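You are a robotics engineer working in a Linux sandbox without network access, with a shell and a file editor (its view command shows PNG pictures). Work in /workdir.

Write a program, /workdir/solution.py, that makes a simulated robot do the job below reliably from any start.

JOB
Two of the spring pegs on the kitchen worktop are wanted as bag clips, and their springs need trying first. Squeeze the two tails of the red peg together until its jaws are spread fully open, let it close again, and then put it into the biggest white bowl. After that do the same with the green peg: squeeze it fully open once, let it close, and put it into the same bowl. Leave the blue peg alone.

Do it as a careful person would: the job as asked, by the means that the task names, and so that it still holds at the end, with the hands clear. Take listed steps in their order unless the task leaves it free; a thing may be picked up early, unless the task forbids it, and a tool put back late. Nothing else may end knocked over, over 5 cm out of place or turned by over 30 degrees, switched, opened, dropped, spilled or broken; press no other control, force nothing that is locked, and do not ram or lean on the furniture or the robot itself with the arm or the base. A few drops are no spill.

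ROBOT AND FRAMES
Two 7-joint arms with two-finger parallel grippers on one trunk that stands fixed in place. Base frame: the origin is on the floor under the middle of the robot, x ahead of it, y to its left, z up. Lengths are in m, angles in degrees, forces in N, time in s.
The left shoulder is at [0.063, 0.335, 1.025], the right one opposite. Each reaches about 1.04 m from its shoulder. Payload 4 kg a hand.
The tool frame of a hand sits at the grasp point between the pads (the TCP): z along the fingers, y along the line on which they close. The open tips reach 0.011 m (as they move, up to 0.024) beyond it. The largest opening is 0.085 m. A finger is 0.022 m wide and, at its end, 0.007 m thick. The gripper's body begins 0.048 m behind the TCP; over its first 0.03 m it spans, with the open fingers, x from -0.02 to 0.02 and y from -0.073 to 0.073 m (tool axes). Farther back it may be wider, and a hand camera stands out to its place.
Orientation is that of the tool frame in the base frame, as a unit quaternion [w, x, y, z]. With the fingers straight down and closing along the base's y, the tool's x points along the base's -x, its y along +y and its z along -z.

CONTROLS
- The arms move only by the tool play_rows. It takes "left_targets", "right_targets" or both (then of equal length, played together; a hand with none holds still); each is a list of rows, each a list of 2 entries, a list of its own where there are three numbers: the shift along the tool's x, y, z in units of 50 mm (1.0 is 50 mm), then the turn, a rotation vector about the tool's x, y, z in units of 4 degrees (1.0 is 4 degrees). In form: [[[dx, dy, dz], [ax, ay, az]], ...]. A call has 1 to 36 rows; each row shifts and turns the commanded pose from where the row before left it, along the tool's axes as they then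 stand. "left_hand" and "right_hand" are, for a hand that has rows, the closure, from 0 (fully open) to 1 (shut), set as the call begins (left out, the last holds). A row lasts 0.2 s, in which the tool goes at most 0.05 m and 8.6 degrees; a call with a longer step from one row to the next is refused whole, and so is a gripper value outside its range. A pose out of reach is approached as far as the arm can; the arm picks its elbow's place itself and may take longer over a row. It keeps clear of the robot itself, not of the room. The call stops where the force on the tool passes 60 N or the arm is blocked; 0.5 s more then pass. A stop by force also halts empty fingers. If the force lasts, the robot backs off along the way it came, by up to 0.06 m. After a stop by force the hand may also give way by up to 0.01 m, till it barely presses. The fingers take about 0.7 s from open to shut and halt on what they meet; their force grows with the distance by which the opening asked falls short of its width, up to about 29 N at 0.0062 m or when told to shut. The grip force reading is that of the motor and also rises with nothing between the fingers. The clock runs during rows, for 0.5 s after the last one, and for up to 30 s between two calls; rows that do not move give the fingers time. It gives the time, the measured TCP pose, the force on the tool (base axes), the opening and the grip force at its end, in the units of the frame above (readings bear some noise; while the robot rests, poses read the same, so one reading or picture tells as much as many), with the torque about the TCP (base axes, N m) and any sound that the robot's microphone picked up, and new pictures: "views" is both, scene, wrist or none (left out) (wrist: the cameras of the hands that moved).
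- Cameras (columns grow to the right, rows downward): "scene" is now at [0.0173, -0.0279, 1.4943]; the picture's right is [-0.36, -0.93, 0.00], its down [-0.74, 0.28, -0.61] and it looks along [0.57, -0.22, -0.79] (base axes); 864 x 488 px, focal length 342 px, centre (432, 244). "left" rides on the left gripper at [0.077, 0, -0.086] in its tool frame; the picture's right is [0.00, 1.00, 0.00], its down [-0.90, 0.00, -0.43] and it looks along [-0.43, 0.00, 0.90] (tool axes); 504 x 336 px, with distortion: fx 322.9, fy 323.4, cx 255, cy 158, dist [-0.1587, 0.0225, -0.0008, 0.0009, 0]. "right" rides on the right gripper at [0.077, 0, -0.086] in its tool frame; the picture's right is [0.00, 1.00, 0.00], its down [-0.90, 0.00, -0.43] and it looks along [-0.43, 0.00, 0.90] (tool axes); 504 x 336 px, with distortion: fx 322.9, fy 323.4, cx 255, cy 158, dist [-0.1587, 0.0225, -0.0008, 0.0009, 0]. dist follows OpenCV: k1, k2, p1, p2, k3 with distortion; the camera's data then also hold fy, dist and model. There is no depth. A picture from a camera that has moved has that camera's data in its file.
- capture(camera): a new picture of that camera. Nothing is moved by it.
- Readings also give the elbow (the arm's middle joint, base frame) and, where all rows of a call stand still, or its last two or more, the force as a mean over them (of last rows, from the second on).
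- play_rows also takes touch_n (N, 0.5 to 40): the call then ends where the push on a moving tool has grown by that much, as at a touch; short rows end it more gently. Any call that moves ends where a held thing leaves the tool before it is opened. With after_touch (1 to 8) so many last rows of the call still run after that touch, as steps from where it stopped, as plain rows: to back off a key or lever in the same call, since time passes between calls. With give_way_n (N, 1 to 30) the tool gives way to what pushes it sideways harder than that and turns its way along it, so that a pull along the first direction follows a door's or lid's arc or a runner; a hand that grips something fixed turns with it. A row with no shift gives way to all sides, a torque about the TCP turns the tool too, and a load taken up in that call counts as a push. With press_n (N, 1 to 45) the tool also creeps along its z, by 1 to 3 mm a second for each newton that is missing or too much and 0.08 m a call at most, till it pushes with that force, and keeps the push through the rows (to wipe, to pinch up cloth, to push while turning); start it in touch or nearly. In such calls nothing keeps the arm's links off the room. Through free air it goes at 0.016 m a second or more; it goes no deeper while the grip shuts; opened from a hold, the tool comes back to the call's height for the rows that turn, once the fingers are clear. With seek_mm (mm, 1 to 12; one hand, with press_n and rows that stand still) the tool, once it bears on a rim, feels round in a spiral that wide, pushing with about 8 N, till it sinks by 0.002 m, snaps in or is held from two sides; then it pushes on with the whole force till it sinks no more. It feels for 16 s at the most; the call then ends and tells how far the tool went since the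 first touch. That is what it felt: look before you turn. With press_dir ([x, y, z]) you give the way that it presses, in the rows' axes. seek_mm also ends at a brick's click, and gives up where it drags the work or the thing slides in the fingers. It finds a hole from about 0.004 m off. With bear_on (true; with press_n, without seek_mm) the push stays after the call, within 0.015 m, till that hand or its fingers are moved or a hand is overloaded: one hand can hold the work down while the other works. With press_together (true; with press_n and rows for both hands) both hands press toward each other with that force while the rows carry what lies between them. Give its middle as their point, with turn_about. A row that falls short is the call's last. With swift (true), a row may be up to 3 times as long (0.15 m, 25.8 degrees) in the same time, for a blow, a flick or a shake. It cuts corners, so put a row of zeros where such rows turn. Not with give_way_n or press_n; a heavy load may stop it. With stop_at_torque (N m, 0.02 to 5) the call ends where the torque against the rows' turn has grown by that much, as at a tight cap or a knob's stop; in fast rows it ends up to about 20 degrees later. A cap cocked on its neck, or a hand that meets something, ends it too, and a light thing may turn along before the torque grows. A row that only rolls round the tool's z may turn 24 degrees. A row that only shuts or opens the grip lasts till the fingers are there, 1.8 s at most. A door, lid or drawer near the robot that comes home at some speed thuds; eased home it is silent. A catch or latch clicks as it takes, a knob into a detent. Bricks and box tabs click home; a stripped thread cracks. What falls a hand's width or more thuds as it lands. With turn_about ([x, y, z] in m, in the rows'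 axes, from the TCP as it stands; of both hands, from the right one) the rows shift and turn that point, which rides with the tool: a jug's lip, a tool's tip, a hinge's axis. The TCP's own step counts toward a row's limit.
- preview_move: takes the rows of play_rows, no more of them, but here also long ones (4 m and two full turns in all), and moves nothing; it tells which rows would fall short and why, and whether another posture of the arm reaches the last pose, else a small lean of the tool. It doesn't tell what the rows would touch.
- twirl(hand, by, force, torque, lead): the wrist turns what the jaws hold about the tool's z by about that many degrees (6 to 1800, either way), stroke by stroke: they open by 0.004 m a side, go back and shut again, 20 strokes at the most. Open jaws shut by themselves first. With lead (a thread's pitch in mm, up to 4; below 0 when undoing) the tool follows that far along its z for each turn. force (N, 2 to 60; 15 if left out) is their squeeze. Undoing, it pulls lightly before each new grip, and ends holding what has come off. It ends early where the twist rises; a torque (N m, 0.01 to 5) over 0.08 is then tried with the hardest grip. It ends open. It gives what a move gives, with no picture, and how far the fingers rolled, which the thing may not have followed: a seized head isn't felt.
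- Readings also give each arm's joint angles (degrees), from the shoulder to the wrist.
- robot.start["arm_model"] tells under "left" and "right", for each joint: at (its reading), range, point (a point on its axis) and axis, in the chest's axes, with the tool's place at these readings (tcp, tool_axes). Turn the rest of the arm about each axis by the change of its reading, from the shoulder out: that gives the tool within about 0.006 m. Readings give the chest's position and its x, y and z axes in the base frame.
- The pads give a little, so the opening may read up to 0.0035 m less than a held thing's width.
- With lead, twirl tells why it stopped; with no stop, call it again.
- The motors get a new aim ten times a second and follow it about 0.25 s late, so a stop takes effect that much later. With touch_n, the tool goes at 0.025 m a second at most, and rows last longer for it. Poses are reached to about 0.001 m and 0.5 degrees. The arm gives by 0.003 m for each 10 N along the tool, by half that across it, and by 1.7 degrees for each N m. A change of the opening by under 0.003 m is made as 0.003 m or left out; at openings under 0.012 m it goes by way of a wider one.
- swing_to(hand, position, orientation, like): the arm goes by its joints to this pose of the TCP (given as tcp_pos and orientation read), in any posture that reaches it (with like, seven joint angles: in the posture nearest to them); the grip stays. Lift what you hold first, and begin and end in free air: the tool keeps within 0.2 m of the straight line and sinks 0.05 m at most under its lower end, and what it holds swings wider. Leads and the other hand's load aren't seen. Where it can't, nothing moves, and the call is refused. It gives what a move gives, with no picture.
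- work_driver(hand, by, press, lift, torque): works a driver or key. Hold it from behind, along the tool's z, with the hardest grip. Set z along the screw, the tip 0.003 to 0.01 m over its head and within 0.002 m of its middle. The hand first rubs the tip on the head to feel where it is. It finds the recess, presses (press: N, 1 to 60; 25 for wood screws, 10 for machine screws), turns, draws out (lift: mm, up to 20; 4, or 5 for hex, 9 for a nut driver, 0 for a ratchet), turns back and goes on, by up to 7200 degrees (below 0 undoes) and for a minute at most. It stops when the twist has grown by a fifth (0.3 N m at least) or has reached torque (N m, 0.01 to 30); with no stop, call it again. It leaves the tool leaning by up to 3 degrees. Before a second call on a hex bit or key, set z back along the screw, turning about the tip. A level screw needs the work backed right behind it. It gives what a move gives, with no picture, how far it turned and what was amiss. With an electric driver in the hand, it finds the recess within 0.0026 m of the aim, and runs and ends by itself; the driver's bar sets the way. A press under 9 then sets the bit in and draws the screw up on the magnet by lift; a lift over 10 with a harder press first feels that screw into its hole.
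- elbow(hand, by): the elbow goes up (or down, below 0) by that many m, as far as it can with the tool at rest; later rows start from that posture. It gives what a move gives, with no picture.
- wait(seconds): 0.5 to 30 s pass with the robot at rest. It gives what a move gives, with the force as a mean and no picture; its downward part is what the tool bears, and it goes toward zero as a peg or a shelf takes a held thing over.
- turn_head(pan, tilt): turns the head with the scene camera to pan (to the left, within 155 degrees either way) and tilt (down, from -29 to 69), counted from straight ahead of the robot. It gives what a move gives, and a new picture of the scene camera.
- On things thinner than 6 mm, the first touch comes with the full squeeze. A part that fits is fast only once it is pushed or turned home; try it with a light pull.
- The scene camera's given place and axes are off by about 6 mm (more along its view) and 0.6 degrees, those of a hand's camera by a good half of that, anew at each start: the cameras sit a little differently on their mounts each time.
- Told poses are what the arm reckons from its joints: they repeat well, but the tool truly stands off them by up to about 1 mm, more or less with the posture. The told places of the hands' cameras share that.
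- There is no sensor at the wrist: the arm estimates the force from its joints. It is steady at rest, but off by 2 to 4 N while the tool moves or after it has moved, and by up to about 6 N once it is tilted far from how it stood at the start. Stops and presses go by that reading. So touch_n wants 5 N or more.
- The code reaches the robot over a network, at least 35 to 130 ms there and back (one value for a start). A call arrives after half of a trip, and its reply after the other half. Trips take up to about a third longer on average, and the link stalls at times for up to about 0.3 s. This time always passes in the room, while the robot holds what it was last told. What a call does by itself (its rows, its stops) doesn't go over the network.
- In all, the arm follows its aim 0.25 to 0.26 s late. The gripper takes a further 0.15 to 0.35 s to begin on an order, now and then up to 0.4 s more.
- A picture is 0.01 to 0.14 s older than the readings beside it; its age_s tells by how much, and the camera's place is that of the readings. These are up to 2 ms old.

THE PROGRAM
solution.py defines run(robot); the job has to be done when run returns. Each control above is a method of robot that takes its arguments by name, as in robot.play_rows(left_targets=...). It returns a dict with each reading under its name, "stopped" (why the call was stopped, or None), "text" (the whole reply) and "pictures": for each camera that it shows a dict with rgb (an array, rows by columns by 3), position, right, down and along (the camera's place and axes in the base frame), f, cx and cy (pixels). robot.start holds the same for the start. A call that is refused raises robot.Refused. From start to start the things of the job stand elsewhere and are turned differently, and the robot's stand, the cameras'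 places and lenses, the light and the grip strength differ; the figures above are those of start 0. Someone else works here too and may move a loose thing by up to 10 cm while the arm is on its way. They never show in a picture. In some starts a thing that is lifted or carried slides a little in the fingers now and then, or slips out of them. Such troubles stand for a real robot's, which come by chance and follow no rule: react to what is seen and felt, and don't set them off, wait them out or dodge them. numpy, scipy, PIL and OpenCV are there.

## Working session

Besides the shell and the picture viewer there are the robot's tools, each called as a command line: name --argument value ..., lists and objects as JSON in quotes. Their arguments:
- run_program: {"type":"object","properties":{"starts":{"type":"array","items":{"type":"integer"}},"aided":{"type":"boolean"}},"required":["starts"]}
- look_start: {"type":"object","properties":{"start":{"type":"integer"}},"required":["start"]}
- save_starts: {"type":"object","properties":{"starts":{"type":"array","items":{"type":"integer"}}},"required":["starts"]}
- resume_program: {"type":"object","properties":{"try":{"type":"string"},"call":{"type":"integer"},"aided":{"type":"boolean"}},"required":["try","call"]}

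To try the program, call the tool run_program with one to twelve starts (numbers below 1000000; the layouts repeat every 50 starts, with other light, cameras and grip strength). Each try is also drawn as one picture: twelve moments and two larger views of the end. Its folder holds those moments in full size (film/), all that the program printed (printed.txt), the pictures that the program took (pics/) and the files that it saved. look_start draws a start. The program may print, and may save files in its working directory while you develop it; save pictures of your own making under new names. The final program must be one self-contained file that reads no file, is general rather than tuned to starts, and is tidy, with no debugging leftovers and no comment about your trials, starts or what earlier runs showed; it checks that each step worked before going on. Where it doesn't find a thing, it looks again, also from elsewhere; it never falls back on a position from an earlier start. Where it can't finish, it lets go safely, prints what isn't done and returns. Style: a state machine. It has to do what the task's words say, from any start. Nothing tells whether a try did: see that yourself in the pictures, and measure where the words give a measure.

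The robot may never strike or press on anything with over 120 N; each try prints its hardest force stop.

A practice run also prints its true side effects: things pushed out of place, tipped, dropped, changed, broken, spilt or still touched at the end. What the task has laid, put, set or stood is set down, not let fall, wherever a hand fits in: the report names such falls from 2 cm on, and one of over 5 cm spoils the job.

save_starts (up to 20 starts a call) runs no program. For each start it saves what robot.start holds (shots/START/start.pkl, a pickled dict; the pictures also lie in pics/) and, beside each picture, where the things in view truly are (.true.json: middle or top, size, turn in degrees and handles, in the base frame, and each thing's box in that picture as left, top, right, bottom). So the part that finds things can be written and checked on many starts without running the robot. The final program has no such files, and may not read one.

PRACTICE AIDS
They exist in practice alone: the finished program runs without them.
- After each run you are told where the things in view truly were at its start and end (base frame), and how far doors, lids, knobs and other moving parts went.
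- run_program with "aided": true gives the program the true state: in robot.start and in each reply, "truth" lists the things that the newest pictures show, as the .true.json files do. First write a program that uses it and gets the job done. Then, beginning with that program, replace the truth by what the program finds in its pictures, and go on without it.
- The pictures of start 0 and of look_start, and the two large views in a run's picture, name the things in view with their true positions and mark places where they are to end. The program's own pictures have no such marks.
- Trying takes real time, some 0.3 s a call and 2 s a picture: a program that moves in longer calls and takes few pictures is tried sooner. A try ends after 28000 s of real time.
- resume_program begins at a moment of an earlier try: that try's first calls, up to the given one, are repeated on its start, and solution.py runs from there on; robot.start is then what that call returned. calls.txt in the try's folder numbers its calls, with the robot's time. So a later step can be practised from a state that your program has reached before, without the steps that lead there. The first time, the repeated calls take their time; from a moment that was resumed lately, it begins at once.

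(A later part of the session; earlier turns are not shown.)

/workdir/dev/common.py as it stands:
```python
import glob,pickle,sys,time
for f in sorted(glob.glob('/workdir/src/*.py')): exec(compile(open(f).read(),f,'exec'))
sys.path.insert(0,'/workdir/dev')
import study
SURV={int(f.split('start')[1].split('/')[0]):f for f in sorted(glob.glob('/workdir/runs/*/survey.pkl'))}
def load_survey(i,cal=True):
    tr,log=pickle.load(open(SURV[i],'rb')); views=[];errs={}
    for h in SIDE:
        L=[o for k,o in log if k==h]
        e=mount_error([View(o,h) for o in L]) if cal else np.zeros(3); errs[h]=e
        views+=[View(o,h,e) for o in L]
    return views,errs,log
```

```bash
cd /workdir && cat src/e_plan.py src/f_arm.py
```

```text
# ------------------------------------------------------------------------------------ planning

TIP_GAP = 0.0003
HOVER = 0.085
TAILS, JAWS = 0.032, -0.011


@dataclass(frozen=True)
class Grip:
    """A way to hold a peg: where along it, and the hand's turn, pitch and roll against it."""
    along: float
    twist: float
    pitch: float
    roll: float = 0.0
    margin: float = 0.006

    def spans(self):
        """The middle and width of the peg between the pads, and how wide the fingers must be open."""
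        side = np.c_[np.linspace(*LEVER[:2], 32), np.zeros(32)]
        outline = np.r_[side, side * (1, -1, 1)] - (self.along, 0, 0)
        x, y, _ = Rotation.from_euler("z", -self.twist, degrees=True).apply(outline).T
        swept = PEG_HEIGHT * np.tan(np.radians(self.pitch))
        y = y[(x > min(0, -swept) - PAD_HALF_WIDTH - 0.003) & (x < max(0, -swept) + PAD_HALF_WIDTH + 0.003)]
        return (y.max() + y.min()) / 2, np.ptp(y)

    @property
    def opening(self):
        return round(min(self.spans[1] + 2 * self.margin, FULL_OPENING), 3)

    @property
    def lengthwise(self):
        return abs(abs(self.twist) - 90) < 45

    @property
    def width(self):
        """About the width at which the fingers come to rest."""
        return 0.06 if self.lengthwise else 0.012

    @property
    def askew(self):
        return (self.twist + 45) % 90 - 45

    @property
    def across(self):
        """A steep pad's corner would pass between the tails, so it is aimed at one of them."""
        return np.copysign(0.005, self.askew) if self.lengthwise and abs(self.pitch) > 20 else 0.0

    @property
    def cost(self):
        """What it is less sure than a straight grip from above, in metres of clearance."""
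        toward_tails = self.pitch * np.cos(np.radians(self.twist))
        shallow = self.along < 0 and toward_tails > 15
        return (1e-4 * abs(self.pitch) + 7e-4 * abs(self.roll) + 1.5e-4 * abs(self.askew) + (0.006 - self.margin)
                + 0.003 * self.lengthwise + 0.003 * (shallow or bool(self.across)) + 0.002 * (self.along < JAWS))


def grip_family(alongs, twists, pitches, rolls, margins):
    twists = [wrap(t + flip) for t in twists for flip in (0, 180)]
    return [Grip(*g) for g in itertools.product(alongs, twists, pitches, rolls, margins)]


SQUEEZE_GRIPS = grip_family([TAILS], [0], range(-45, 46, 5), (-6, 0, 6), (0.006, 0.0035))
BOWL_GRIPS = grip_family([JAWS], [0], range(-45, 46, 5), (-6, 0, 6), (0.006, 0.0035))
EASY_GRIPS = [grip_family([along], [0], range(-30, 31, 10), [0], [0.006]) for along in (TAILS, JAWS)]
ROLLING_GRIPS = grip_family([PEG_MIDDLE], [90], (-20, -10, 0), [0], [0.008])
AWKWARD = range(-30, 31, 10), range(-60, 61, 10), (-12, -6, 0, 6, 12), [0.004]
TAIL_GRIPS = grip_family([TAILS], *AWKWARD)
FETCH_GRIPS = (grip_family([-0.02, JAWS], *AWKWARD)
               + grip_family([PEG_MIDDLE], (75, 82, 90, 98, 105), range(-60, 61, 10), [0], [0.006]))


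def grip_poses(peg, grips, floor=0.0):
    """The poses in which the pads' lower edges stand on both sides of the peg, just over the floor."""
    along, across, twist, pitch, roll, middle, opening, width = np.array(
        [(g.along, g.across, g.twist, g.pitch, g.roll, g.spans[0], g.opening, g.width) for g in grips]).T
    turns = np.c_[peg.yaw + twist, roll, -pitch]
    rotation = Rotation.from_euler("ZXY", turns, degrees=True) * Rotation.from_euler("x", np.pi)
    x_axis, y_axis, z_axis = np.moveaxis(rotation.as_matrix(), -1, 0)
    x, back = np.meshgrid(np.linspace(-PAD_HALF_WIDTH, PAD_HALF_WIDTH, 12), np.linspace(0, 0.024, 13))
    pad = x.reshape(-1, 1, 1) * x_axis + (tip_reach(width) - back.reshape(-1, 1))[..., None] * z_axis
    lowest = pad[..., 2].min(0)
    biting = (pad[..., 2] < lowest + PEG_HEIGHT - TIP_GAP)[..., None]
    position = peg.place(np.c_[along, across, 0 * along]) - (pad * biting).sum(0) / biting.sum(0)
    position -= middle[:, None] * y_axis
    dip = np.max([abs(y_axis[:, 2]) * (w / 2 + PAD_THICKNESS) - z_axis[:, 2] * (tip_reach(w) - tip_reach(width))
                  for w in (opening, width)], 0)
    position[:, 2] = WORKTOP_Z + floor + TIP_GAP - lowest + dip
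    return to_pose(position, rotation)


def arm_points(hand, poses):
    """Where the shoulder, elbow and wrist are at these poses, with the elbow up."""
    shoulder = SHOULDER * (1, SIDE[hand], 1)
    wrist = poses[..., :3] - attitude(poses).apply([0, 0, WRIST_BEHIND_TCP])
    span = np.linalg.norm(wrist - shoulder, axis=-1, keepdims=True)
    outward = (wrist - shoulder) / span
    upward = (UP - outward * outward[..., 2:]) / np.sqrt(1 - outward[..., 2:] ** 2)
    along = np.minimum((span ** 2 + UPPER_ARM ** 2 - FOREARM ** 2) / (2 * span), UPPER_ARM)
    return shoulder, shoulder + along * outward + np.sqrt(UPPER_ARM ** 2 - along ** 2) * upward, wrist


def wrist_roll(hand, poses):
    """The tool's spin from the arm's own heading."""
    away = poses[..., :2] - SHOULDER[:2] * (1, SIDE[hand])
    return abs(poses[..., 5] - np.degrees(np.arctan2(away[..., 1], away[..., 0])))


def reachable(hand, poses):
    shoulder, elbow, wrist = arm_points(hand, poses)
    bend = ((wrist - elbow) * (poses[..., :3] - wrist)).sum(-1) / (FOREARM * WRIST_BEHIND_TCP)
    return ((np.linalg.norm(wrist - shoulder, axis=-1) <= WRIST_REACH) & (bend > np.cos(np.radians(110)))
            & (wrist[..., 0] > 0.28) & (SIDE[hand] * wrist[..., 1] > -0.2) & (wrist_roll(hand, poses) < 125))


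def leant_to_reach(hand, poses):
    """The poses, with the fingers leant away from the shoulder as far as the arm's reach demands."""
    poses = np.array(poses, float)
    for _ in range(25):
        shoulder, _, wrist = arm_points(hand, poses)
        far = np.linalg.norm(wrist - shoulder, axis=-1, keepdims=True) > WRIST_REACH - 0.001
        if not far.any():
            break
        poses[..., 3:5] += 2.5 * far * (wrist - shoulder)[..., :2] / WRIST_REACH
    return poses


def clearance(obstacles, hand, poses, opening, load=np.zeros((0, 4))):
    """The least gap round the hand, its load (balls in the tool's frame) and the forearm at each pose."""
    balls = np.r_[hand_balls(opening), load]
    centres = poses[:, None, :3] + np.einsum("nij,bj->nbi", attitude(poses).as_matrix(), balls[:, :3])
    _, elbow, wrist = arm_points(hand, poses)
    forearm = wrist[:, None] + np.linspace(0.2, 1, 5)[:, None] * (elbow - wrist)[:, None]
    centres, radii = np.concatenate([centres, forearm], 1), np.r_[balls[:, 3], np.full(5, 0.06)]
    over_worktop = (centres[..., 2] - WORKTOP_Z - radii)[:, radii > 0.01]
    return np.minimum((obstacles.distance(centres) - radii).min(1), over_worktop.min(1))


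def backed_off(hand, poses, slant, distance):
    """The poses drawn back, straight up (slant=0), along the fingers (slant=1) or in between."""
    poses = np.array(poses, float)
    way = (1 - slant) * UP - slant * attitude(poses).apply([0, 0, 1])
    poses[..., :3] += way / np.linalg.norm(way, axis=-1, keepdims=True) * distance
    return leant_to_reach(hand, poses)


@dataclass
class Move:
    """A hand's way down to a peg that lies there or is to lie there."""
    hand: str
    grip: Grip
    peg: Peg
    slant: float
    clearance: float
    worth: float
    floor: float = 0.0

    def pose(self):
        return grip_poses(self.peg, [self.grip], self.floor)[0]

    def hover(self, distance=HOVER):
        return backed_off(self.hand, self.pose(), self.slant, distance)

    def resembles(self, other):
        mine, its = self.grip, other.grip
        return (self.hand == other.hand and mine.along == its.along and abs(wrap(mine.twist - its.twist)) < 15
                and abs(mine.pitch - its.pitch) < 12 and self.peg.shift_from(other.peg) < 0.01)


def moves_to(obstacles, hand, peg, grips, floor=0.0):
    """The ways in which the hand can come down to the peg with one of these grips, the best first."""
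    poses = grip_poses(peg, grips, floor)
    costs = np.array([g.cost for g in grips]) + 5e-5 * np.maximum(wrist_roll(hand, poses) - 60, 0)
    openings = np.array([g.opening for g in grips])

    def gaps(poses, chosen):
        result = np.full(len(poses), -1.0)
        chosen = chosen & reachable(hand, poses)
        for opening in np.unique(openings[chosen]):
            alike = chosen & (openings == opening)
            result[alike] = clearance(obstacles, hand, poses[alike], opening)
        return result

    at_peg = gaps(poses, np.ones(len(grips), bool))
    worth = np.minimum(at_peg, 0.02) - costs
    promising = (at_peg > -0.01) & (worth >= np.sort(worth)[-150:][0])
    moves = []
    for slant in (1.0, 0.5, 0.0):
        hovers = backed_off(hand, poses, slant, HOVER)
        least = np.min([at_peg] + [gaps(poses + part * (hovers - poses), promising) for part in (0.15, 0.35, 0.65, 1)], 0)
        moves += [Move(hand, grips[i], peg, slant, least[i], min(least[i], 0.02) - costs[i] + 2e-4 * slant, floor)
                  for i in np.flatnonzero(promising & (least > -0.01))]
    return sorted(moves, key=lambda move: -move.worth)


def both_hands(obstacles, peg, grips):
    return [move for hand in SIDE for move in moves_to(obstacles, hand, peg, grips)]


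def set_downs(obstacles, hand, grips, middle, floor=0.0):
    """The ways to lay a peg that is held in one of these grips with its middle there, the best first."""
    pegs = [Peg(middle - PEG_MIDDLE * heading(yaw)[:2], yaw) for yaw in range(-180, 180, 20)]
    moves = [move for peg in pegs for move in moves_to(obstacles, hand, peg, grips, floor) if move.clearance > 0.003]
    return sorted(moves, key=lambda move: -move.worth)


def free_place(room, hand, grip):
    """A way to lay a held peg on an open stretch of worktop, where it is easy to squeeze and take; or None."""
    obstacles = room.obstacles()
    free = np.minimum(obstacles.plans[..., 0], ndimage.distance_transform_edt(room.worktop) * CELL)
    far = room.bowl.radii() + 2 * abs(GRID[..., 0] - GRID[room.worktop, 0].min() - 0.13)
    merit = np.minimum(free, 0.06) + 0.5 * np.minimum(obstacles.distance(level(0.05)), 0.09) - 0.1 * far
    merit[free < 0.042] = -np.inf
    best, most = None, -np.inf
    for _ in range(6):
        if most > 0.045 or merit.max() == -np.inf:
            break
        middle = GRID[np.unravel_index(merit.argmax(), merit.shape)]
        merit[np.linalg.norm(GRID - middle, axis=-1) < 0.04] = -np.inf
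        downs = {move.peg.yaw: move for move in reversed(set_downs(obstacles, hand, [grip], middle))}
        for down in downs.values():
            worth = down.worth + sum(max((m.worth for m in both_hands(obstacles, down.peg, grips)), default=-0.03)
                                     for grips in EASY_GRIPS)
            if worth > most:
                best, most = down, worth
    return best


def stepped(waypoints, step, turn=8):
    """Poses along the straight legs between the waypoints, at most a step and a turn apart."""
    poses = [waypoints[0]]
    for a, b in zip(waypoints, waypoints[1:]):
        change = b - a
        count = max(np.linalg.norm(change[:3]) / step, (np.linalg.norm(change[3:5]) + abs(change[5])) / turn, 1)
        poses += list(np.linspace(a, b, int(np.ceil(count)) + 1)[1:])
    return np.array(poses)


def find_route(obstacles, hand, start, goal, opening, load=np.zeros((0, 4))):
    """Waypoints from start to goal: as low a way as stays well clear of everything, or None.

    An empty hand may go round by the front of the worktop; a load stays over it.
    """
    def raised(pose, slant, height):
        rise = (1 - slant) - slant * attitude(pose).apply([0, 0, 1])[2]
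        return backed_off(hand, pose, slant, max(WORKTOP_Z + height - pose[2], 0) / rise)

    def in_front(pose):
        return leant_to_reach(hand, np.r_[min(pose[0], 0.46), pose[1:]])

    routes = [[start, goal]]
    detours = (False,) if len(load) else (False, True)
    for height, detour, out, into in itertools.product((0.12, 0.16, 0.21, 0.26, 0.31), detours, (0, 1), (1, 0)):
        up, down = raised(start, out, height), raised(goal, into, height)
        routes.append([start, up] + [in_front(up), in_front(down)] * detour + [down, goal])
    ends = clearance(obstacles, hand, np.array([start, goal]), opening, load)
    best, most = None, -0.012
    for route in routes:
        poses = stepped(route, 0.01)
        far = np.linalg.norm(poses[:, None, :3] - [start[:3], goal[:3]], axis=-1)
        wanted = np.minimum((ends - 0.003 + 0.15 * far).min(1), 0.025)
        gaps = clearance(obstacles, hand, poses, opening, load)
        spare = (gaps - wanted).min()
        if spare >= 0:
            return route[1:]
        if spare > most and gaps.min() > min(ends.min() - 0.002, 0.004):
            best, most = route[1:], spare
    return best


# -------------------------------------------------------------------------------------- motion

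# Poses of the left hand, well above everything that stands on the worktop.
PARK = (0.36, 0.44, 1.2, 10, 0, 0)
PARK_POSTURE = [-20, 0, 0, 80, 0, 90, 20]
LOOKOUTS = [(0.48, 0.36, 1.2, 52, -8, -8), (0.48, 0.22, 1.2, 36, -5, -10), (0.48, 0.08, 1.2, 54, -8, -10),
            (0.62, 0.10, 1.2, 33, -10, -20), (0.74, 0.02, 1.2, 46, -15, -20), (0.80, 0.17, 1.2, 50, -8, -10),
            (0.72, 0.30, 1.2, 38, -8, -10)]
LOOKOUT_SHIFTS = [(0, 0, 0, 0, 0, 0), (-0.04, 0.05, 0, -4, 4, 8), (-0.03, -0.05, 0, 0, -4, -10)]
REST = [[0, 0, 0], [0, 0, 0]]


class Trouble(Exception):
    """A step did not go as planned."""


def rows_along(poses):
    turns = attitude(poses)
    shifts = turns[:-1].inv().apply(np.diff(poses[:, :3], axis=0)) / 0.05
    twists = (turns[:-1].inv() * turns[1:]).as_rotvec(degrees=True) / 4
    return np.stack([shifts, twists], 1).tolist()


class Arm:
    def __init__(self, robot, hand):
        self.robot, self.hand, self.reply = robot, hand, robot.start
        self.mount_error = None

    @property
    def pose(self):
        return measured_pose(self.reply, self.hand)

    @property
    def width(self):
        return self.reply[self.hand + "_width"]

    def holds(self, width):
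        """Whether the fingers bear on something of about this width."""
        return abs(self.width - width) < 0.006 and self.reply[self.hand + "_grip_force"] > 3

    def own(self, pose):
        """This arm's counterpart of a pose of the left one."""
        side = SIDE[self.hand]
        return np.array(pose, float) * (1, side, 1, 1, side, side)

    def distance_to(self, pose):
        return np.linalg.norm(self.pose[:3] - pose[:3])

    def parked(self):
        return self.distance_to(self.own(PARK)) < 0.025

    def swing_to_park(self):
        x, y, z, w = attitude(self.own(PARK)).as_quat().tolist()
        self.reply = self.robot.swing_to(hand=self.hand, position=self.own(PARK)[:3].tolist(),
                                         orientation=[w, x, y, z], like=PARK_POSTURE)

    def play(self, rows, opening=None, **options):
        """Play rows, in as many calls as it takes. Gives the reason if they were stopped."""
        if opening is not None:
            options[self.hand + "_hand"] = 1 - opening / FULL_OPENING
        for first in range(0, len(rows), 36):
            self.reply = self.robot.play_rows(**{self.hand + "_targets": rows[first:first + 36]}, **options)
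            if self.reply["stopped"]:
                break
        return self.reply["stopped"]

    def can_follow(self, waypoints):
        rows = rows_along(stepped([self.pose, *waypoints], 0.05))
        if len(rows) > 36:
            rows = rows_along(stepped([self.pose, *waypoints], 0.15, 24))
        return self.hand + " hand would fall short" not in self.robot.preview_move(**{self.hand + "_targets": rows})

    def go(self, waypoints, step=0.025, **options):
        stopped = self.play(rows_along(stepped([self.pose, *waypoints], step)), **options)
        if stopped:
            raise Trouble(f"the {self.hand} arm was stopped: {stopped}")
        if self.distance_to(waypoints[-1]) > 0.02:
            raise Trouble(f"the {self.hand} arm fell short")

    def legs(self, waypoints, step):
        """The steps of a way in two legs, so that the last three can start from a new reading."""
        poses = stepped([self.pose, *waypoints], step)[1:]
        return [poses[:-3], poses[-3:]] if len(poses) > 6 else [poses]

    def feel(self, goal, force):
        """Go slowly toward the goal, as far as a touch. Gives the distance that is left."""
        for leg in self.legs([goal], 0.004):
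            if self.play(rows_along(stepped([self.pose, leg[-1]], 0.004)), touch_n=force):
                break
        return self.distance_to(goal)

    def grip(self, opening):
        """Drive the fingers to the opening; a peg that turns between them may interrupt that."""
        for _ in range(4):
            if not self.play([REST], opening):
                break

    def picture(self):
        """The reply of a moment at rest, with a picture from the hand's camera."""
        self.play([REST], views="wrist")
        return self.reply

    def view(self):
        return View(self.picture(), self.hand, self.mount_error)

    def tour(self, shift):
        """Views from the lookouts, starting and ending at the parking place."""
        replies = []
        for lookout in LOOKOUTS:
            self.go([self.own(np.add(lookout, shift))], step=0.04, opening=FULL_OPENING, views="wrist")
            replies.append(self.reply)
        self.go([self.own(PARK)], step=0.04)
        if self.mount_error is None:
            self.mount_error = mount_error([View(reply, self.hand) for reply in replies])
        return [View(reply, self.hand, self.mount_error) for reply in replies]
```

```bash
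cd /workdir && cat src/g_job.py; cat build.sh
```

```text
# ------------------------------------------------------------------------------------- the job

ORDER = ("red", "green")
ROOMY, TIGHTEST = 0.007, -0.006     # clearances round the hand
SQUEEZED_WIDTH = 0.005, 0.0115      # the fingers' opening with both tails together
HALF_SQUEEZED_WIDTH = 0.014
BOWL_HOVER = 0.11
MOST_STEPS, MOST_SETBACKS = 120, 7


class Job:
    """The state machine. Each state does one step, checks it and returns the next state."""

    def __init__(self, robot):
        self.robot = robot
        self.arms = {hand: Arm(robot, hand) for hand in SIDE}
        self.room = None
        self.view = None            # the last close look
        self.squeezed, self.delivered = set(), set()
        self.laid = {}              # how the pegs were laid in the bowl
        self.move = None            # the way down to the peg in hand or about to be taken
        self.next_step = None       # the state that this move is for
        self.holding = False
        self.failed = []            # moves that did not work
        self.just_surveyed = False
        self.setbacks = 0           # surveys since the last step that brought the job on

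    @property
    def colour(self):
        """The peg whose turn it is."""
        return next((colour for colour in ORDER if colour not in self.delivered), None)

    @property
    def arm(self):
        return self.arms[self.move.hand]

    def run(self):
        state = self.get_ready
        for _ in range(MOST_STEPS):
            try:
                DEBUG(self, state.__name__)
                state = state()
            except (Trouble, self.robot.Refused) as trouble:
                print("Trouble:", trouble)
                state = self.survey if state == self.recover else self.recover
            if state is None:
                break
        self.wind_up()

    # States

    def get_ready(self):
        for arm in self.arms.values():
            arm.swing_to_park()
        return self.survey

    def survey(self):
        """Map the worktop, each time from other places, until the peg and the bowl are found."""
        if self.setbacks > MOST_SETBACKS:
            return None
        shift = LOOKOUT_SHIFTS[self.setbacks % len(LOOKOUT_SHIFTS)]
        self.setbacks += 1
        self.park()
        views = [view for arm in self.arms.values() for view in arm.tour(shift)]
        room = Room(views)
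        DEBUG(self, "room", room, views)
        if not room.complete:
            return self.survey
        self.room, self.just_surveyed = room, True
        for colour in self.squeezed:
            if sum(room.in_bowl(view, colour) for view in views) >= 2:
                self.delivered.add(colour)
                room.pegs[colour] = None
            elif room.pegs[colour]:
                self.delivered.discard(colour)
        return self.choose

    def choose(self):
        """Plan the peg's next step where it lies or, if there is no room for that, its move to a free place."""
        if self.colour is None:
            return None
        peg = self.room.pegs[self.colour]
        if peg is None:
            return self.survey
        obstacles = self.room.obstacles(self.colour)
        to_squeeze = self.colour not in self.squeezed
        if not to_squeeze:
            options = self.offer(self.bowl_moves(obstacles, peg), self.put_in_bowl)
        elif peg.on_back:
            options = self.offer(both_hands(obstacles, peg, ROLLING_GRIPS), self.roll_over)
        else:
            options = self.offer(self.squeeze_moves(obstacles, peg), self.squeeze)
        roomy = [(move, step) for move, step in options if move.clearance >= ROOMY]
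        if not roomy:
            options += self.offer(both_hands(obstacles, peg, FETCH_GRIPS), self.put_aside, handicap=0.002)
            step = self.squeeze if to_squeeze and not peg.on_back else self.put_aside
            options += self.offer(both_hands(obstacles, peg, TAIL_GRIPS), step, handicap=0.006 if to_squeeze else 0.015)
        if not options:
            self.failed.clear()
            raise Trouble(f"no way to get at the {self.colour} peg")
        self.move, self.next_step = max(roomy or options, key=lambda option: option[0].worth)
        DEBUG(self, "move", self.move, self.next_step.__name__)
        return self.approach

    def approach(self):
        """Go to just short of the peg and look at it closely."""
        self.park(but=self.arm)
        self.travel(self.arm, self.move.hover(), self.move.grip.opening)
        if not self.look():
            return self.survey
        peg = self.room.pegs[self.colour]
        if peg.shift_from(self.move.peg) > 0.006:
            return self.choose
        self.move.peg = peg
        return self.reach_down

    def reach_down(self):
        """Lower the open fingers round the peg and see that it is between them."""
        self.just_surveyed = False
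        left = self.arm.feel(self.move.pose(), force=8)
        DEBUG(self, "down", left, self.arm.reply["stopped"])
        if left > 0.003:
            self.reject("the fingers met something on the way down")
        patch = PegPatch(self.arm.view(), self.colour, self.move.peg.pivot)
        seen = fit_peg(patch, self.move.peg)
        DEBUG(self, "patch", "between", seen, patch)
        if seen.fit < 0.55 or seen.shift_from(self.move.peg) > 0.008:
            self.reject(f"the {self.colour} peg is not between the fingers")
        return self.squeeze if self.next_step == self.squeeze else self.pick_up

    def squeeze(self):
        """Squeeze the tails together; their width and, where they show, the jaws tell that it is fully open."""
        self.arm.grip(0.0)
        spread = self.jaw_spread(FULL_SPREAD)
        if not SQUEEZED_WIDTH[0] < self.arm.width < SQUEEZED_WIDTH[1] or (spread or FULL_SPREAD) < 0.6 * FULL_SPREAD:
            self.reject(f"the {self.colour} peg did not open fully")
        self.squeezed.add(self.colour)
        self.setbacks = 0
        if self.move.grip.askew or self.boxed_in():
            self.next_step = self.put_aside
            return self.lift
        return self.let_close

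    def let_close(self):
        self.arm.grip(self.move.grip.opening)
        self.arm.go([self.move.hover()], step=0.01)
        return self.check_closed

    def check_closed(self):
        """The peg is found again only if it has the shape of a shut one."""
        return self.choose if self.look() else self.survey

    def pick_up(self):
        """Close the fingers; tails whose spring has been tried are pressed only half way."""
        grip = self.move.grip
        by_tails = grip.along == TAILS and not self.move.peg.on_back
        self.arm.grip(HALF_SQUEEZED_WIDTH if by_tails else max(grip.width - 0.012, 0.0))
        DEBUG(self, "gripped", self.arm.width, self.arm.reply[self.arm.hand + "_grip_force"])
        if not self.arm.holds(grip.width):
            self.reject(f"the fingers did not get hold of the {self.colour} peg")
        return self.lift

    def lift(self):
        self.holding = True
        self.arm.go([self.move.hover()], step=0.01)
        self.check_hold()
        self.room.pegs[self.colour] = None
        return self.next_step

    def put_in_bowl(self):
        grip, bowl = self.move.grip, self.room.bowl
        grips = [replace(grip, pitch=grip.pitch + tilt, roll=0, margin=0.008) for tilt in range(-15, 16, 5)]
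        moves = set_downs(self.room.obstacles(), self.move.hand, grips, bowl.centre, BOWL_FLOOR_HEIGHT)
        if not moves:
            return self.put_aside
        move = max(moves, key=lambda m: m.worth - 2e-4 * abs(m.grip.pitch - grip.pitch) - 0.002 * self.covers(m.peg))
        DEBUG(self, "move", move, "down")
        self.carry(move.hover(BOWL_HOVER))
        if not self.look(strict=False):
            raise Trouble("the bowl is not where it was")
        if self.room.bowl is not bowl or not self.lay_down(move, BOWL_HOVER):
            return self.put_in_bowl
        self.laid[self.colour] = move.peg
        return self.check_bowl

    def check_bowl(self):
        """See that this peg lies in the bowl, and the one before it too."""
        if not (self.look(strict=False) and self.room.in_bowl(self.view, self.colour)):
            return self.survey
        self.delivered.add(self.colour)
        self.setbacks = 0
        return self.choose if all(self.room.in_bowl(self.view, colour) for colour in self.delivered) else self.survey

    def put_aside(self, tilts=(0, -15, 15)):
        """Lay the peg on a free place where its next step is easy, tilted by the first angle that will do."""
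        grip = self.move.grip
        grip = replace(grip, twist=grip.twist - grip.askew * (not grip.lengthwise), roll=0, margin=0.008)
        places = (free_place(self.room, self.move.hand, replace(grip, pitch=grip.pitch + tilt)) for tilt in tilts)
        move = next(filter(None, places), None)
        if move is None:
            self.reject(f"no free place for the {self.colour} peg")
        DEBUG(self, "move", move, "aside")
        self.carry(move.hover())
        agrees = self.look()
        if clearance(self.room.obstacles(), move.hand, move.pose()[None], move.grip.opening)[0] < 0.003:
            return self.next_step
        if not self.lay_down(move, HOVER):
            raise Trouble("something is in the way on the free place")
        self.room.pegs[self.colour] = replace(move.peg, on_back=self.move.peg.on_back and 0 in tilts)
        return self.choose if self.look() and agrees else self.survey

    def roll_over(self):
        """Lay a peg that is held by its ends down again, rolled so far that it settles on its side."""
        return self.put_aside(tilts=(60, 45))

    def recover(self):
        """Lay back a peg that is still in the hand, draw the hand away and look at everything anew."""
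        if self.room is None:
            return self.get_ready
        if self.move:
            self.let_go()
        return self.survey

    def wind_up(self):
        for step in (self.let_go, self.park) if self.move else ():
            try:
                step()
            except (Trouble, self.robot.Refused) as trouble:
                print("Trouble:", trouble)
        for colour in ORDER:
            if colour not in self.squeezed:
                print(f"Not done: the {colour} peg has not been squeezed open.")
            if colour not in self.delivered:
                print(f"Not done: the {colour} peg is not in the bowl.")

    # Choosing

    def offer(self, moves, step, handicap=0.0):
        """Pair with a step those of the moves that fit in and have not failed before."""
        return [(replace(move, worth=move.worth - handicap), step) for move in moves
                if move.clearance > TIGHTEST and not any(move.resembles(other) for other in self.failed)]

    def reject(self, why):
        self.failed.append(self.move)
        raise Trouble(why)

    def squeeze_moves(self, obstacles, peg):
        """Ways to squeeze the peg; those that leave its jaws in the camera's view count for more."""
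        return [replace(move, worth=move.worth - 0.004 * (move.grip.twist == 0))
                for move in both_hands(obstacles, peg, SQUEEZE_GRIPS)]

    def covers(self, peg):
        """Whether a peg laid like this would lie along the other one in the bowl, and hide it."""
        return any(abs(heading(peg.yaw - other.yaw)[1]) < 0.6 for other in self.laid.values())

    def boxed_in(self):
        """Whether the peg, if let go here, could be taken again by its tails only."""
        moves = both_hands(self.room.obstacles(self.colour), self.move.peg, FETCH_GRIPS)
        return all(move.clearance < ROOMY for move in moves)

    def bowl_moves(self, obstacles, peg):
        """Ways to take the peg by its jaws from which it can be laid nearly level in the bowl."""
        moves = []
        grips = [g for g in BOWL_GRIPS if g.roll == 0 and g.margin == 0.006]
        for hand in SIDE:
            downs = {}
            for down in reversed(set_downs(obstacles, hand, grips, self.room.bowl.centre, BOWL_FLOOR_HEIGHT)):
                downs[down.grip.twist, down.grip.pitch] = down.worth
            for move in moves_to(obstacles, hand, peg, BOWL_GRIPS):
                worths = [downs[key] - 2e-4 * abs(tilt) for tilt in range(-10, 11, 5)
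                          if (key := (move.grip.twist, move.grip.pitch + tilt)) in downs]
                if worths:
                    moves.append(replace(move, worth=move.worth + max(worths) - 0.02))
        return moves

    # Looking

    def look(self, strict=True):
        """Bring the map up to date from the hand's camera. False if it takes a new survey."""
        room, view = self.room, self.arm.view()
        DEBUG(self, "keep")
        self.view, agrees = view, True
        if view.lookup(view.unhidden, room.bowl.ring()).mean() > 0.3:
            bowl = fit_rim([view], "white", room.bowl, free=2)
            if bowl.fit < 0.5:
                bowl = find_rim([view], "white", bowl.radius, bowl.height, room.bowl.radii() < 0.13)
            agrees = bowl.fit > 0.5
            if agrees and np.linalg.norm(bowl.centre - room.bowl.centre) > 0.007:
                room.bowl = bowl
        in_sight = room.in_sight(view)
        for colour, peg in room.pegs.items():
            if peg:
                seen = refind_peg(view, colour, peg, in_sight)
                room.pegs[colour] = seen or peg
                agrees &= bool(seen) or colour != self.colour
        surprises = room.surprises(view, in_sight)
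        DEBUG(self, "look", view, agrees, surprises, in_sight)
        if strict and surprises.sum() > 25:
            room.heights = np.maximum(room.heights, surprises * LOW_THINGS)
            return agrees and self.just_surveyed
        return agrees

    def jaw_spread(self, about):
        """The angle between the jaws of the peg between the fingers; None where the hand hides them."""
        patch = PegPatch(self.arm.view(), self.colour, self.move.peg.pivot)
        peg = fit_peg(patch, replace(self.move.peg, spread=0.7 * about), free=4)
        DEBUG(self, "patch", "spread", peg, patch)
        return peg.spread if patch.compare(peg)[1] > 0.7 and not self.move.grip.askew else None

    # Moving

    def travel(self, arm, goal, opening=None, load=np.zeros((0, 4))):
        """Move the hand to the goal round the obstacles; its opening is set on the way, if one is given."""
        route = find_route(self.room.obstacles(), arm.hand, arm.pose, goal, round(max(arm.width, opening or 0), 3), load)
        if route is None or not arm.can_follow(route):
            self.failed += [self.move] if self.move else []
            raise Trouble(f"no way there for the {arm.hand} hand")
        DEBUG(self, "route", route)
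        for leg in arm.legs(route, 0.025):
            arm.go(leg, step=0.03, opening=opening)

    def park(self, but=None):
        for arm in self.arms.values():
            if arm is not but and not arm.parked():
                self.travel(arm, arm.own(PARK))

    def check_hold(self):
        if not self.arm.holds(self.move.grip.width):
            raise Trouble(f"the {self.colour} peg is no longer in the hand")

    def carry(self, goal):
        pose = self.move.pose()
        peg = self.move.peg.place([(x, 0, PEG_HEIGHT / 2) for x in (-0.022, 0.003, 0.028)])
        load = np.c_[attitude(pose).inv().apply(peg - pose[:3]), np.full(3, 0.009)]
        self.travel(self.arm, goal, load=load)
        self.check_hold()

    def lay_down(self, move, hover):
        """Lower the peg to a touch and let go. False if the touch came far too soon: then it stays in the hand."""
        left = self.arm.feel(move.pose(), force=6)
        DEBUG(self, "down", left, self.arm.reply["stopped"], self.arm.width)
        if left < 0.028 or not self.arm.holds(move.grip.width):
            self.arm.grip(move.grip.opening)
            self.holding = False
        self.arm.go([move.hover(hover)], step=0.01)
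        return not self.holding

    def let_go(self):
        arm, grip = self.arm, self.move.grip
        if self.holding and arm.holds(grip.width):
            self.travel(arm, self.move.hover())
            arm.feel(self.move.pose(), force=6)
        self.holding = False
        if arm.pose[2] < WORKTOP_Z + 0.07:
            arm.grip(max(grip.opening, arm.width))
            arm.go([backed_off(arm.hand, arm.pose, self.move.slant, HOVER)], step=0.01)


def run(robot):
    Job(robot).run()
#!/bin/sh
# ./build.sh debug|final
cd /workdir
if [ "$1" = final ]; then cat src/*.py | grep -v '^ *DEBUG(' > solution.py; else cat src/*.py dev/debug.py > solution.py; fi
python3 -m py_compile solution.py && wc -l solution.py
```

```bash
cd /workdir && ls runs/022_start18 runs/022_start18/film; python3 dev/brief.py runs/022_start18; cat dev/debug.py
```

```text
runs/022_start18:
calls.txt
film
film.png
log.txt
look01.pkl
look04.pkl
look05.pkl
look08.pkl
look09.pkl
look10.pkl
look11.pkl
look14.pkl
look15.pkl
look17.pkl
look18.pkl
pics
printed.txt
solution.py
sq12.png
sq13.png
sq16.png
sq2.png
sq3.png
sq7.png
sur6.png

runs/022_start18/film:
00_0s.png
01_14s.png
02_31s.png
03_43s.png
04_60s.png
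05_79s.png
06_90s.png
07_110s.png
08_123s.png
09_136s.png
10_165s.png
11_176s.png
=== runs/022_start18 
[14s SURVEY] 
 squeeze r a32 t-180 p15 r0 cl23.8 @0.81,-0.10,-169 d1 b#2(0.91,0.7) SQ(9.9,21.3,v0.91) 
 put_in_bowl r a-11 t-180 p45 r0 cl7.3 @0.81,-0.10,-169 LOOK(True,23) d1 b#7(0.86,1.4) g14.1 down r a-11 t-180 p30 r0 cl10.4 down r a-11 t-180 p30 r0 cl10.4 d2 
 squeeze l a32 t-180 p0 r0 cl32.7 @0.57,0.13,51 d1 b#12(0.89,0.5) SQ(9.5,21.6,v0.87) 
 put_in_bowl r a-11 t0 p0 r0 cl33.8 @0.57,0.13,52 d2 b#16(0.80,0.7) g14.4 down r a-11 t0 p0 r0 cl7.9 d7!


import pickle as _pickle, time as _time
_n = [0]
def _peg(p): return p and f"({p.pivot[0]:.4f},{p.pivot[1]:.4f}) yaw {p.yaw:.1f}{' BACK' * p.on_back} spr {p.spread:.1f} fit {p.fit:.2f}"
def _log(*a):
    with open("log.txt", "a") as f: print(*a, file=f)
def DEBUG(job, what, *a):
    t = max(arm.reply["time"] for arm in job.arms.values())
    if what == "room":
        r = a[0]; _log("  room", r.complete, r.bowl and (r.bowl.centre.round(4).tolist(), round(float(r.bowl.radius), 4), round(float(r.bowl.height), 4)), {c: _peg(p) for c, p in r.pegs.items()})
        _log("  tops", [(x.centre.round(3).tolist(), round(float(x.fit), 2)) for x in list(r.tops[:2]) + r.tops[2]], "mount", [(x.mount_error * 1e3).round(1).tolist() for x in job.arms.values()])
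    elif what == "move":
        m = a[0]; g = m.grip
        _log(f"  {a[1]}: {m.hand} a{g.along*1e3:.0f} t{g.twist:.0f} p{g.pitch} r{g.roll} o{g.opening*1e3:.0f} slant{m.slant} cl{m.clearance*1e3:.1f} worth{m.worth*1e3:.1f}", _peg(m.peg), m.pose().round(3).tolist())
    elif what == "patch":
        _n[0] += 1; p = a[2]
        _log(f"  {a[0]}#{_n[0]} w {job.arm.width:.4f} f {job.arm.reply[job.arm.hand+'_grip_force']} spr {a[1].spread:.1f} fit {a[1].fit:.2f} vis {p.compare(a[1])[1]:.2f} shift {replace(a[1], spread=0).shift_from(job.move.peg)*1e3:.1f}")
        cv2.imwrite(f"sq{_n[0]}.png", np.uint8(np.dstack([(1 - p.valid) * .4, p.draw(a[1]), p.seen]) * 255))
    elif what == "look":
        v, ok, sur, sight = a
        _log(f"  look ok={ok} surprise={sur.sum()} bowl {job.room.bowl.centre.round(4)} {job.room.bowl.fit:.2f}", job.colour, _peg(job.room.pegs.get(job.colour)), "joints", job.arm.reply[job.arm.hand + "_joint angles"])
        if sur.sum() > 10 or not ok:
            _n[0] += 1; im = v.rgb[..., ::-1].copy()
            for x, y in np.int32(v.project(level(0)[sur])): cv2.circle(im, (int(x), int(y)), 1, (255, 0, 255), -1)
            cv2.imwrite(f"sur{_n[0]}.png", im)
    elif what == "keep":
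        _n[0] += 1; r = job.room
        _pickle.dump((job.arm.reply, job.arm.hand, job.arm.mount_error, job.colour, {c: p and p.__dict__ for c, p in r.pegs.items()}, r.bowl.__dict__, np.float16(r.heights), np.packbits(r.worktop)), open(f"look{_n[0]:02d}.pkl", "wb"))
    elif what == "route":
        _log("  route", [np.r_[p[:3].round(2), p[3:].round()].tolist() for p in a[0]])
    elif a:
        _log("  " + what, *[round(float(x), 4) if isinstance(x, float) else x[:60] if isinstance(x, str) else x for x in a])
    else:
        _log(f"{t:.0f}s {what} {job.colour}")
_print = print
def print(*a, **k):
    if "file" not in k: _log("  !!", *a)
    _print(*a, **k)
```

View /workdir/runs/022_start18/film.png

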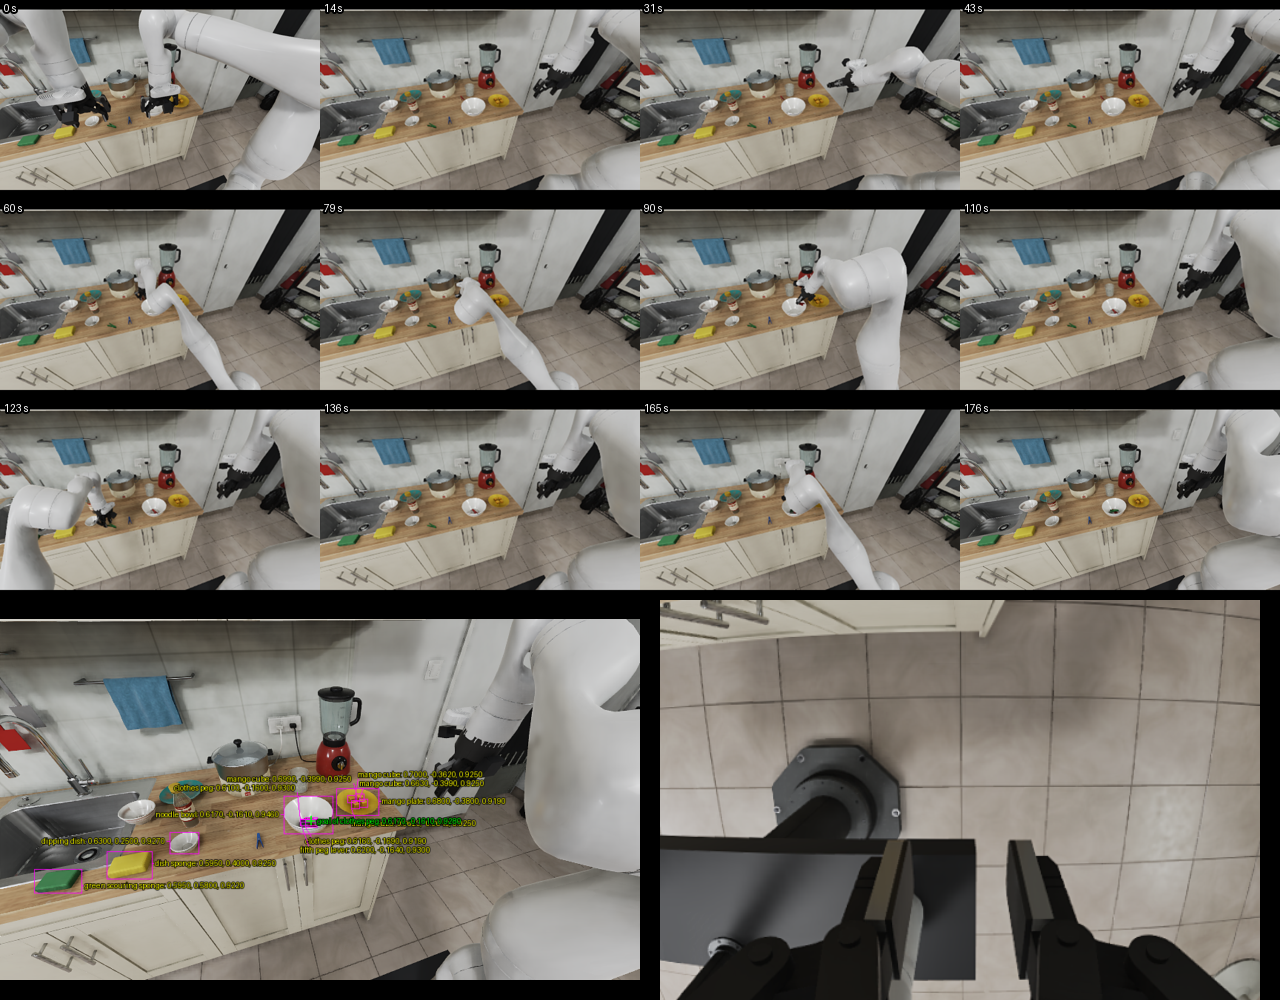

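```bash
cd /workdir && cat runs/022_start18/log.txt | cut -c1-260; cat runs/022_start18/calls.txt | cut -c1-160 | sed -n 15,70p; cat dev/mont.py
```

```text
0s get_ready red
14s survey red
  room True ([0.62, -0.1563], 0.0856, 0.0698) {'red': '(0.8081,-0.1012) yaw -169.2 spr 0.0 fit 10.05', 'green': '(0.5709,0.1327) yaw 51.2 spr 0.0 fit 4.19', 'blue': '(0.5899,0.0208) yaw -179.9 spr 0.0 fit 5.29'}
  tops [([0.938, 0.041], 0.54), ([0.748, 0.25], 0.66), ([0.62, -0.156], 0.87), ([0.818, 0.427], 0.42), ([0.627, 0.249], 0.96), ([0.848, -0.178], 0.61)] mount [[-6.2, 1.7, 2.5], [-0.8, 1.5, 7.0]]
43s choose red
  squeeze: right a32 t-180 p15 r0 o34 slant1.0 cl23.8 worth18.7 (0.8081,-0.1012) yaw -169.2 spr 0.0 fit 10.05 [0.773, -0.108, 0.937, 14.736, 2.8, 10.758]
43s approach red
  route [[0.75, -0.11, 1.02, 15.0, 3.0, 11.0]]
  look ok=True surprise=0 bowl [ 0.62   -0.1563] 0.87 red (0.8092,-0.1018) yaw -169.4 spr 0.0 fit 0.96 joints [-152.8, -56.1, -131.1, 30.2, -41.2, 87.1, 6.5]
56s reach_down red
  down 0.0013 None
  between#2 w 0.0334 f 0.0 spr 0.0 fit 0.91 vis 1.00 shift 0.7
62s squeeze red
  spread#3 w 0.0099 f 40.9 spr 21.3 fit 0.89 vis 0.91 shift 3.1
65s let_close red
70s check_closed red
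  look ok=True surprise=0 bowl [ 0.62   -0.1563] 0.87 red (0.8092,-0.1014) yaw -169.0 spr 0.0 fit 0.96 joints [-153.6, -56.7, -131.3, 28.2, -41.4, 88.3, 5.4]
70s choose red
  put_in_bowl: right a-11 t-180 p45 r0 o24 slant1.0 cl7.3 worth-14.9 (0.8092,-0.1014) yaw -169.0 spr 0.0 fit 0.96 [0.811, -0.101, 0.935, 44.181, 8.548, 10.95]
70s approach red
  route [[0.75, -0.11, 1.0, 44.0, 9.0, 11.0]]
  look ok=True surprise=23 bowl [ 0.62   -0.1563] 0.87 red (0.8093,-0.1017) yaw -169.2 spr 0.0 fit 0.96 joints [-132.1, -44.0, -125.3, 84.9, -68.7, 31.7, 44.5]
74s reach_down red
  down 0.0014 None
  between#7 w 0.0236 f 0.1 spr 0.0 fit 0.86 vis 0.87 shift 1.4
81s pick_up red
  gripped 0.0141 41.0
82s lift red
85s put_in_bowl red
  down: right a-11 t-180 p30 r0 o32 slant1.0 cl10.4 worth9.6 (0.6227,-0.1540) yaw -140.0 spr 0.0 fit 1.00 [0.626, -0.151, 0.944, 22.981, 19.284, 40.0]
  route [[0.75, -0.11, 1.07, 44.0, 9.0, 11.0], [0.57, -0.2, 1.07, 23.0, 19.0, 40.0], [0.58, -0.19, 1.04, 23.0, 19.0, 40.0]]
  look ok=True surprise=0 bowl [ 0.6151 -0.1634] 0.78 red None joints [-137.7, -24.3, -123.5, 95.4, -51.3, 59.0, 71.3]
90s put_in_bowl red
  down: right a-11 t-180 p30 r0 o32 slant1.0 cl10.4 worth9.6 (0.6183,-0.1622) yaw -160.0 spr 0.0 fit 1.00 [0.622, -0.161, 0.944, 28.191, 10.261, 20.0]
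  route [[0.57, -0.18, 1.04, 28.0, 10.0, 20.0]]
  look ok=True surprise=0 bowl [ 0.6151 -0.1634] 0.78 red None joints [-118.9, -24.2, -111.2, 100.0, -45.0, 48.5, 44.5]
  down 0.0017 None 0.0141
104s check_bowl red
  look ok=True surprise=0 bowl [ 0.6151 -0.1634] 0.78 red None joints [-119.8, -23.5, -112.6, 100.4, -44.6, 48.0, 44.2]
105s choose green
  squeeze: left a32 t-180 p0 r0 o34 slant1.0 cl32.7 worth17.7 (0.5709,0.1327) yaw 51.2 spr 0.0 fit 4.19 [0.591, 0.158, 0.935, -0.0, 0.0, -128.761]
105s approach green
  route [[0.36, -0.44, 1.2, 10.0, -0.0, -0.0]]
  route [[0.59, 0.16, 1.02, -0.0, 0.0, -129.0]]
  look ok=True surprise=3 bowl [ 0.6151 -0.1634] 0.78 green (0.5729,0.1316) yaw 51.5 spr 0.0 fit 0.91 joints [-147.0, -39.4, -142.0, 60.2, -23.2, 87.2, 127.8]
116s reach_down green
  down 0.0013 None
  between#12 w 0.0346 f 0.0 spr 0.0 fit 0.89 vis 1.00 shift 0.5
123s squeeze green
  spread#13 w 0.0095 f 40.6 spr 21.6 fit 0.88 vis 0.87 shift 1.3
125s let_close green
130s check_closed green
  look ok=True surprise=6 bowl [ 0.6151 -0.1634] 0.78 green (0.5725,0.1323) yaw 52.4 spr 0.0 fit 0.91 joints [-147.7, -39.6, -143.3, 59.4, -22.6, 87.4, 127.1]
130s choose green
  put_in_bowl: right a-11 t0 p0 r0 o27 slant1.0 cl33.8 worth9.7 (0.5725,0.1323) yaw 52.4 spr 0.0 fit 0.91 [0.566, 0.124, 0.935, 0.0, -0.0, 52.364]
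130s approach green
  route [[0.36, 0.44, 1.2, 10.0, 0.0, 0.0]]
  route [[0.57, 0.12, 1.02, 3.0, 3.0, 52.0]]
  look ok=True surprise=0 bowl [ 0.6151 -0.1634] 0.78 green (0.5717,0.1316) yaw 52.4 spr 0.0 fit 0.89 joints [-131.8, -58.6, -126.8, 21.6, -46.9, 102.6, 22.0]
144s reach_down green
  down 0.0015 None
  between#16 w 0.0274 f 0.1 spr 0.0 fit 0.80 vis 1.00 shift 0.7
150s pick_up green
  gripped 0.0144 40.8
152s lift green
154s put_in_bowl green
  down: right a-11 t0 p0 r0 o31 slant1.0 cl7.9 worth9.9 (0.6144,-0.1669) yaw 80.0 spr 0.0 fit 1.00 [0.613, -0.178, 0.942, 0.0, -0.0, 80.0]
  route [[0.61, -0.18, 1.05, 0.0, -0.0, 80.0]]
  look ok=True surprise=0 bowl [ 0.6151 -0.1634] 0.78 green None joints [-146.9, -44.3, -126.7, 50.5, -34.7, 97.7, 85.4]
  down 0.0074 stopped in row 4 (right hand): the force on the tool changed 0.0137
171s check_bowl green
  look ok=True surprise=0 bowl [ 0.6151 -0.1634] 0.78 green None joints [-146.4, -44.5, -125.2, 50.8, -35.6, 97.8, 86.1]
171s choose None
  route [[0.36, -0.44, 1.2, 10.0, -0.0, -0.0]]
15 37.4 s play_rows
16 39.0 s play_rows
17 40.5 s play_rows
18 43.1 s play_rows
19 47.8 s preview_move
20 53.0 s play_rows
21 54.4 s play_rows
22 56.0 s play_rows
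23 60.5 s play_rows
24 61.7 s play_rows
25 62.5 s play_rows
26 64.0 s play_rows
27 64.8 s play_rows
28 67.2 s play_rows
29 69.7 s play_rows
30 70.5 s play_rows
31 71.5 s preview_move
32 73.2 s play_rows
33 74.0 s play_rows
34 78.6 s play_rows
35 80.0 s play_rows
36 80.8 s play_rows
37 82.3 s play_rows
38 84.7 s play_rows
39 85.1 s preview_move
40 88.0 s play_rows
41 89.2 s play_rows
42 90.0 s play_rows
43 90.5 s preview_move
44 92.0 s play_rows
45 92.8 s play_rows
46 98.6 s play_rows
47 100.0 s play_rows
48 101.5 s play_rows
49 104.5 s play_rows
50 105.3 s play_rows
51 105.8 s preview_move
52 109.0 s play_rows
53 110.2 s play_rows
54 110.4 s preview_move
55 114.0 s play_rows
56 115.3 s play_rows
57 116.1 s play_rows
58 120.8 s play_rows
59 122.0 s play_rows
60 122.8 s play_rows
61 124.3 s play_rows
62 125.1 s play_rows
63 127.1 s play_rows
64 129.5 s play_rows
65 130.4 s play_rows
66 131.4 s preview_move
67 135.0 s play_rows
68 136.2 s play_rows
69 136.5 s preview_move
70 141.7 s play_rows
import sys,cv2,numpy as np
out,cols,scale=sys.argv[1],int(sys.argv[2]),float(sys.argv[3])
ims=[]
for f in sys.argv[4:]:
    im=cv2.imread(f); im=cv2.resize(im,None,fx=scale,fy=scale,interpolation=cv2.INTER_CUBIC)
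    cv2.putText(im,'/'.join(f.split('/')[-3::2])[:-4],(5,18),0,0.55,(255,0,255),2); ims.append(im)
H=max(i.shape[0] for i in ims);W=max(i.shape[1] for i in ims)
ims=[cv2.copyMakeBorder(i,0,H-i.shape[0],0,W-i.shape[1],0) for i in ims]
while len(ims)%cols: ims.append(np.zeros_like(ims[0]))
cv2.imwrite(out,np.vstack([np.hstack(ims[i:i+cols]) for i in range(0,len(ims),cols)]))
```

```bash
cd /workdir && ls runs/022_start18/pics | head -80 | tr '\n' ' '; cat dev/t9.py; cat dev/t11.py; cat dev/exp.sh; ls dev
```

```text
000_left.json 000_left.png 000_right.json 000_right.png 000_scene.json 000_scene.png 005_left.json 005_left.png 006_left.json 006_left.png 007_left.json 007_left.png 009_left.json 009_left.png 010_left.json 010_left.png 011_left.json 011_left.png 013_left.json 013_left.png 015_right.json 015_right.png 017_right.json 017_right.png 018_right.json 018_right.png 019_right.json 019_right.png 021_right.json 021_right.png 022_right.json 022_right.png 023_right.json 023_right.png 030_right.json 030_right.png 034_right.json 034_right.png 036_right.json 036_right.png 040_right.json 040_right.png 044_right.json 044_right.png 048_right.json 048_right.png 055_right.json 055_right.png 059_right.json 059_right.png 066_right.json 066_right.png 074_left.json 074_left.png 078_left.json 078_left.png 081_left.json 081_left.png 085_left.json 085_left.png 093_right.json 093_right.png 097_right.json 097_right.png 104_right.json 104_right.png 110_right.json 110_right.png exec(open('/workdir/dev/common.py').read())
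import json
def tool_of(f):
    j=json.load(open(f)); A=np.array([j['right'],j['down'],j['along']])
    a=np.array([-0.43,0,0.903]); a/=np.linalg.norm(a)
    B=np.array([[0,1,0],[-a[2],0,a[0]],a])  # camera axes in tool
    R=A.T@B
    return np.array(j['position'])-R@[0.077,0,-0.086],R
if __name__=='__main__':
    p,R=tool_of(sys.argv[1]); peg=Peg(np.array([float(sys.argv[2]),float(sys.argv[3])]),float(sys.argv[4]))
    print(to_pose(p,Rotation.from_matrix(R)).round(4))
    u=heading(peg.yaw); v=heading(peg.yaw+90)
    for w in map(float,sys.argv[5:]):
      for s in(-1,1):
        for x in(-.011,.011):
            q=p+R@[x,s*w/2,tip_reach(w)]-[*peg.pivot,WORKTOP_Z]; print(w,s,x,(np.array([q@u,q@v,q[2]])*1e3).round(1))
exec(open('/workdir/dev/common.py').read())
import json
def viewfile(f, width, err=(0,0,0)):
    j=json.load(open(f+'.json')); j['rgb']=cv2.imread(f+'.png')[...,::-1].copy()
    A=np.array([j['right'],j['down'],j['along']]); a=np.array([-0.43,0,0.903]); a/=np.linalg.norm(a)
    R=A.T@np.array([[0,1,0],[-a[2],0,a[0]],a]); p=np.array(j['position'])-R@[0.077,0,-0.086]
    h=f.split('_')[-1]; x,y,z,w=Rotation.from_matrix(R).as_quat()
    return View({'pictures':{h:j},h+'_tcp_pos':p,h+'_orientation':[w,x,y,z],h+'_width':width},h,err)
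if __name__=='__main__':
    out=[]
    for f,w in (('runs/014_start5/pics/055_right',.027),('runs/014_start5/pics/103_left',.033),('runs/014_start5/pics/149_right',.076),('runs/014_start5/pics/066_left',.085),('runs/014_start4/pics/008_left',.085),('runs/014_start7/pics/019_right',.085)):
        v=viewfile(f,w); m=np.uint8(np.dstack([v.colour[c] for c in('blue','green','red')])*255)
        out.append(np.vstack([v.rgb[...,::-1],m]))
    cv2.imwrite('/tmp/m.png',np.vstack([np.hstack(out[:3]),np.hstack(out[3:])]))
#!/bin/sh
# dev/exp.sh file : library + experiment
cd /workdir; cat src/a_base.py src/b_view.py src/c_pegs.py src/d_map.py src/e_plan.py src/f_arm.py "$1" > solution.py
a.png
brief.py
calls.py
cam.py
common.py
debug.py
e1.py
e2.py
e3.py
e4.py
e5.py
ed.py
exp.sh
lib0.py
m0.png
m1.png
m2.png
m3.png
m4.png
mont.py
rooms.pkl
study.py
sum.sh
t1.py
t10.py
t11.py
t12.py
t13.py
t2.py
t3.py
t4.py
t5.py
t6.py
t7.py
t8.py
t9.py
```

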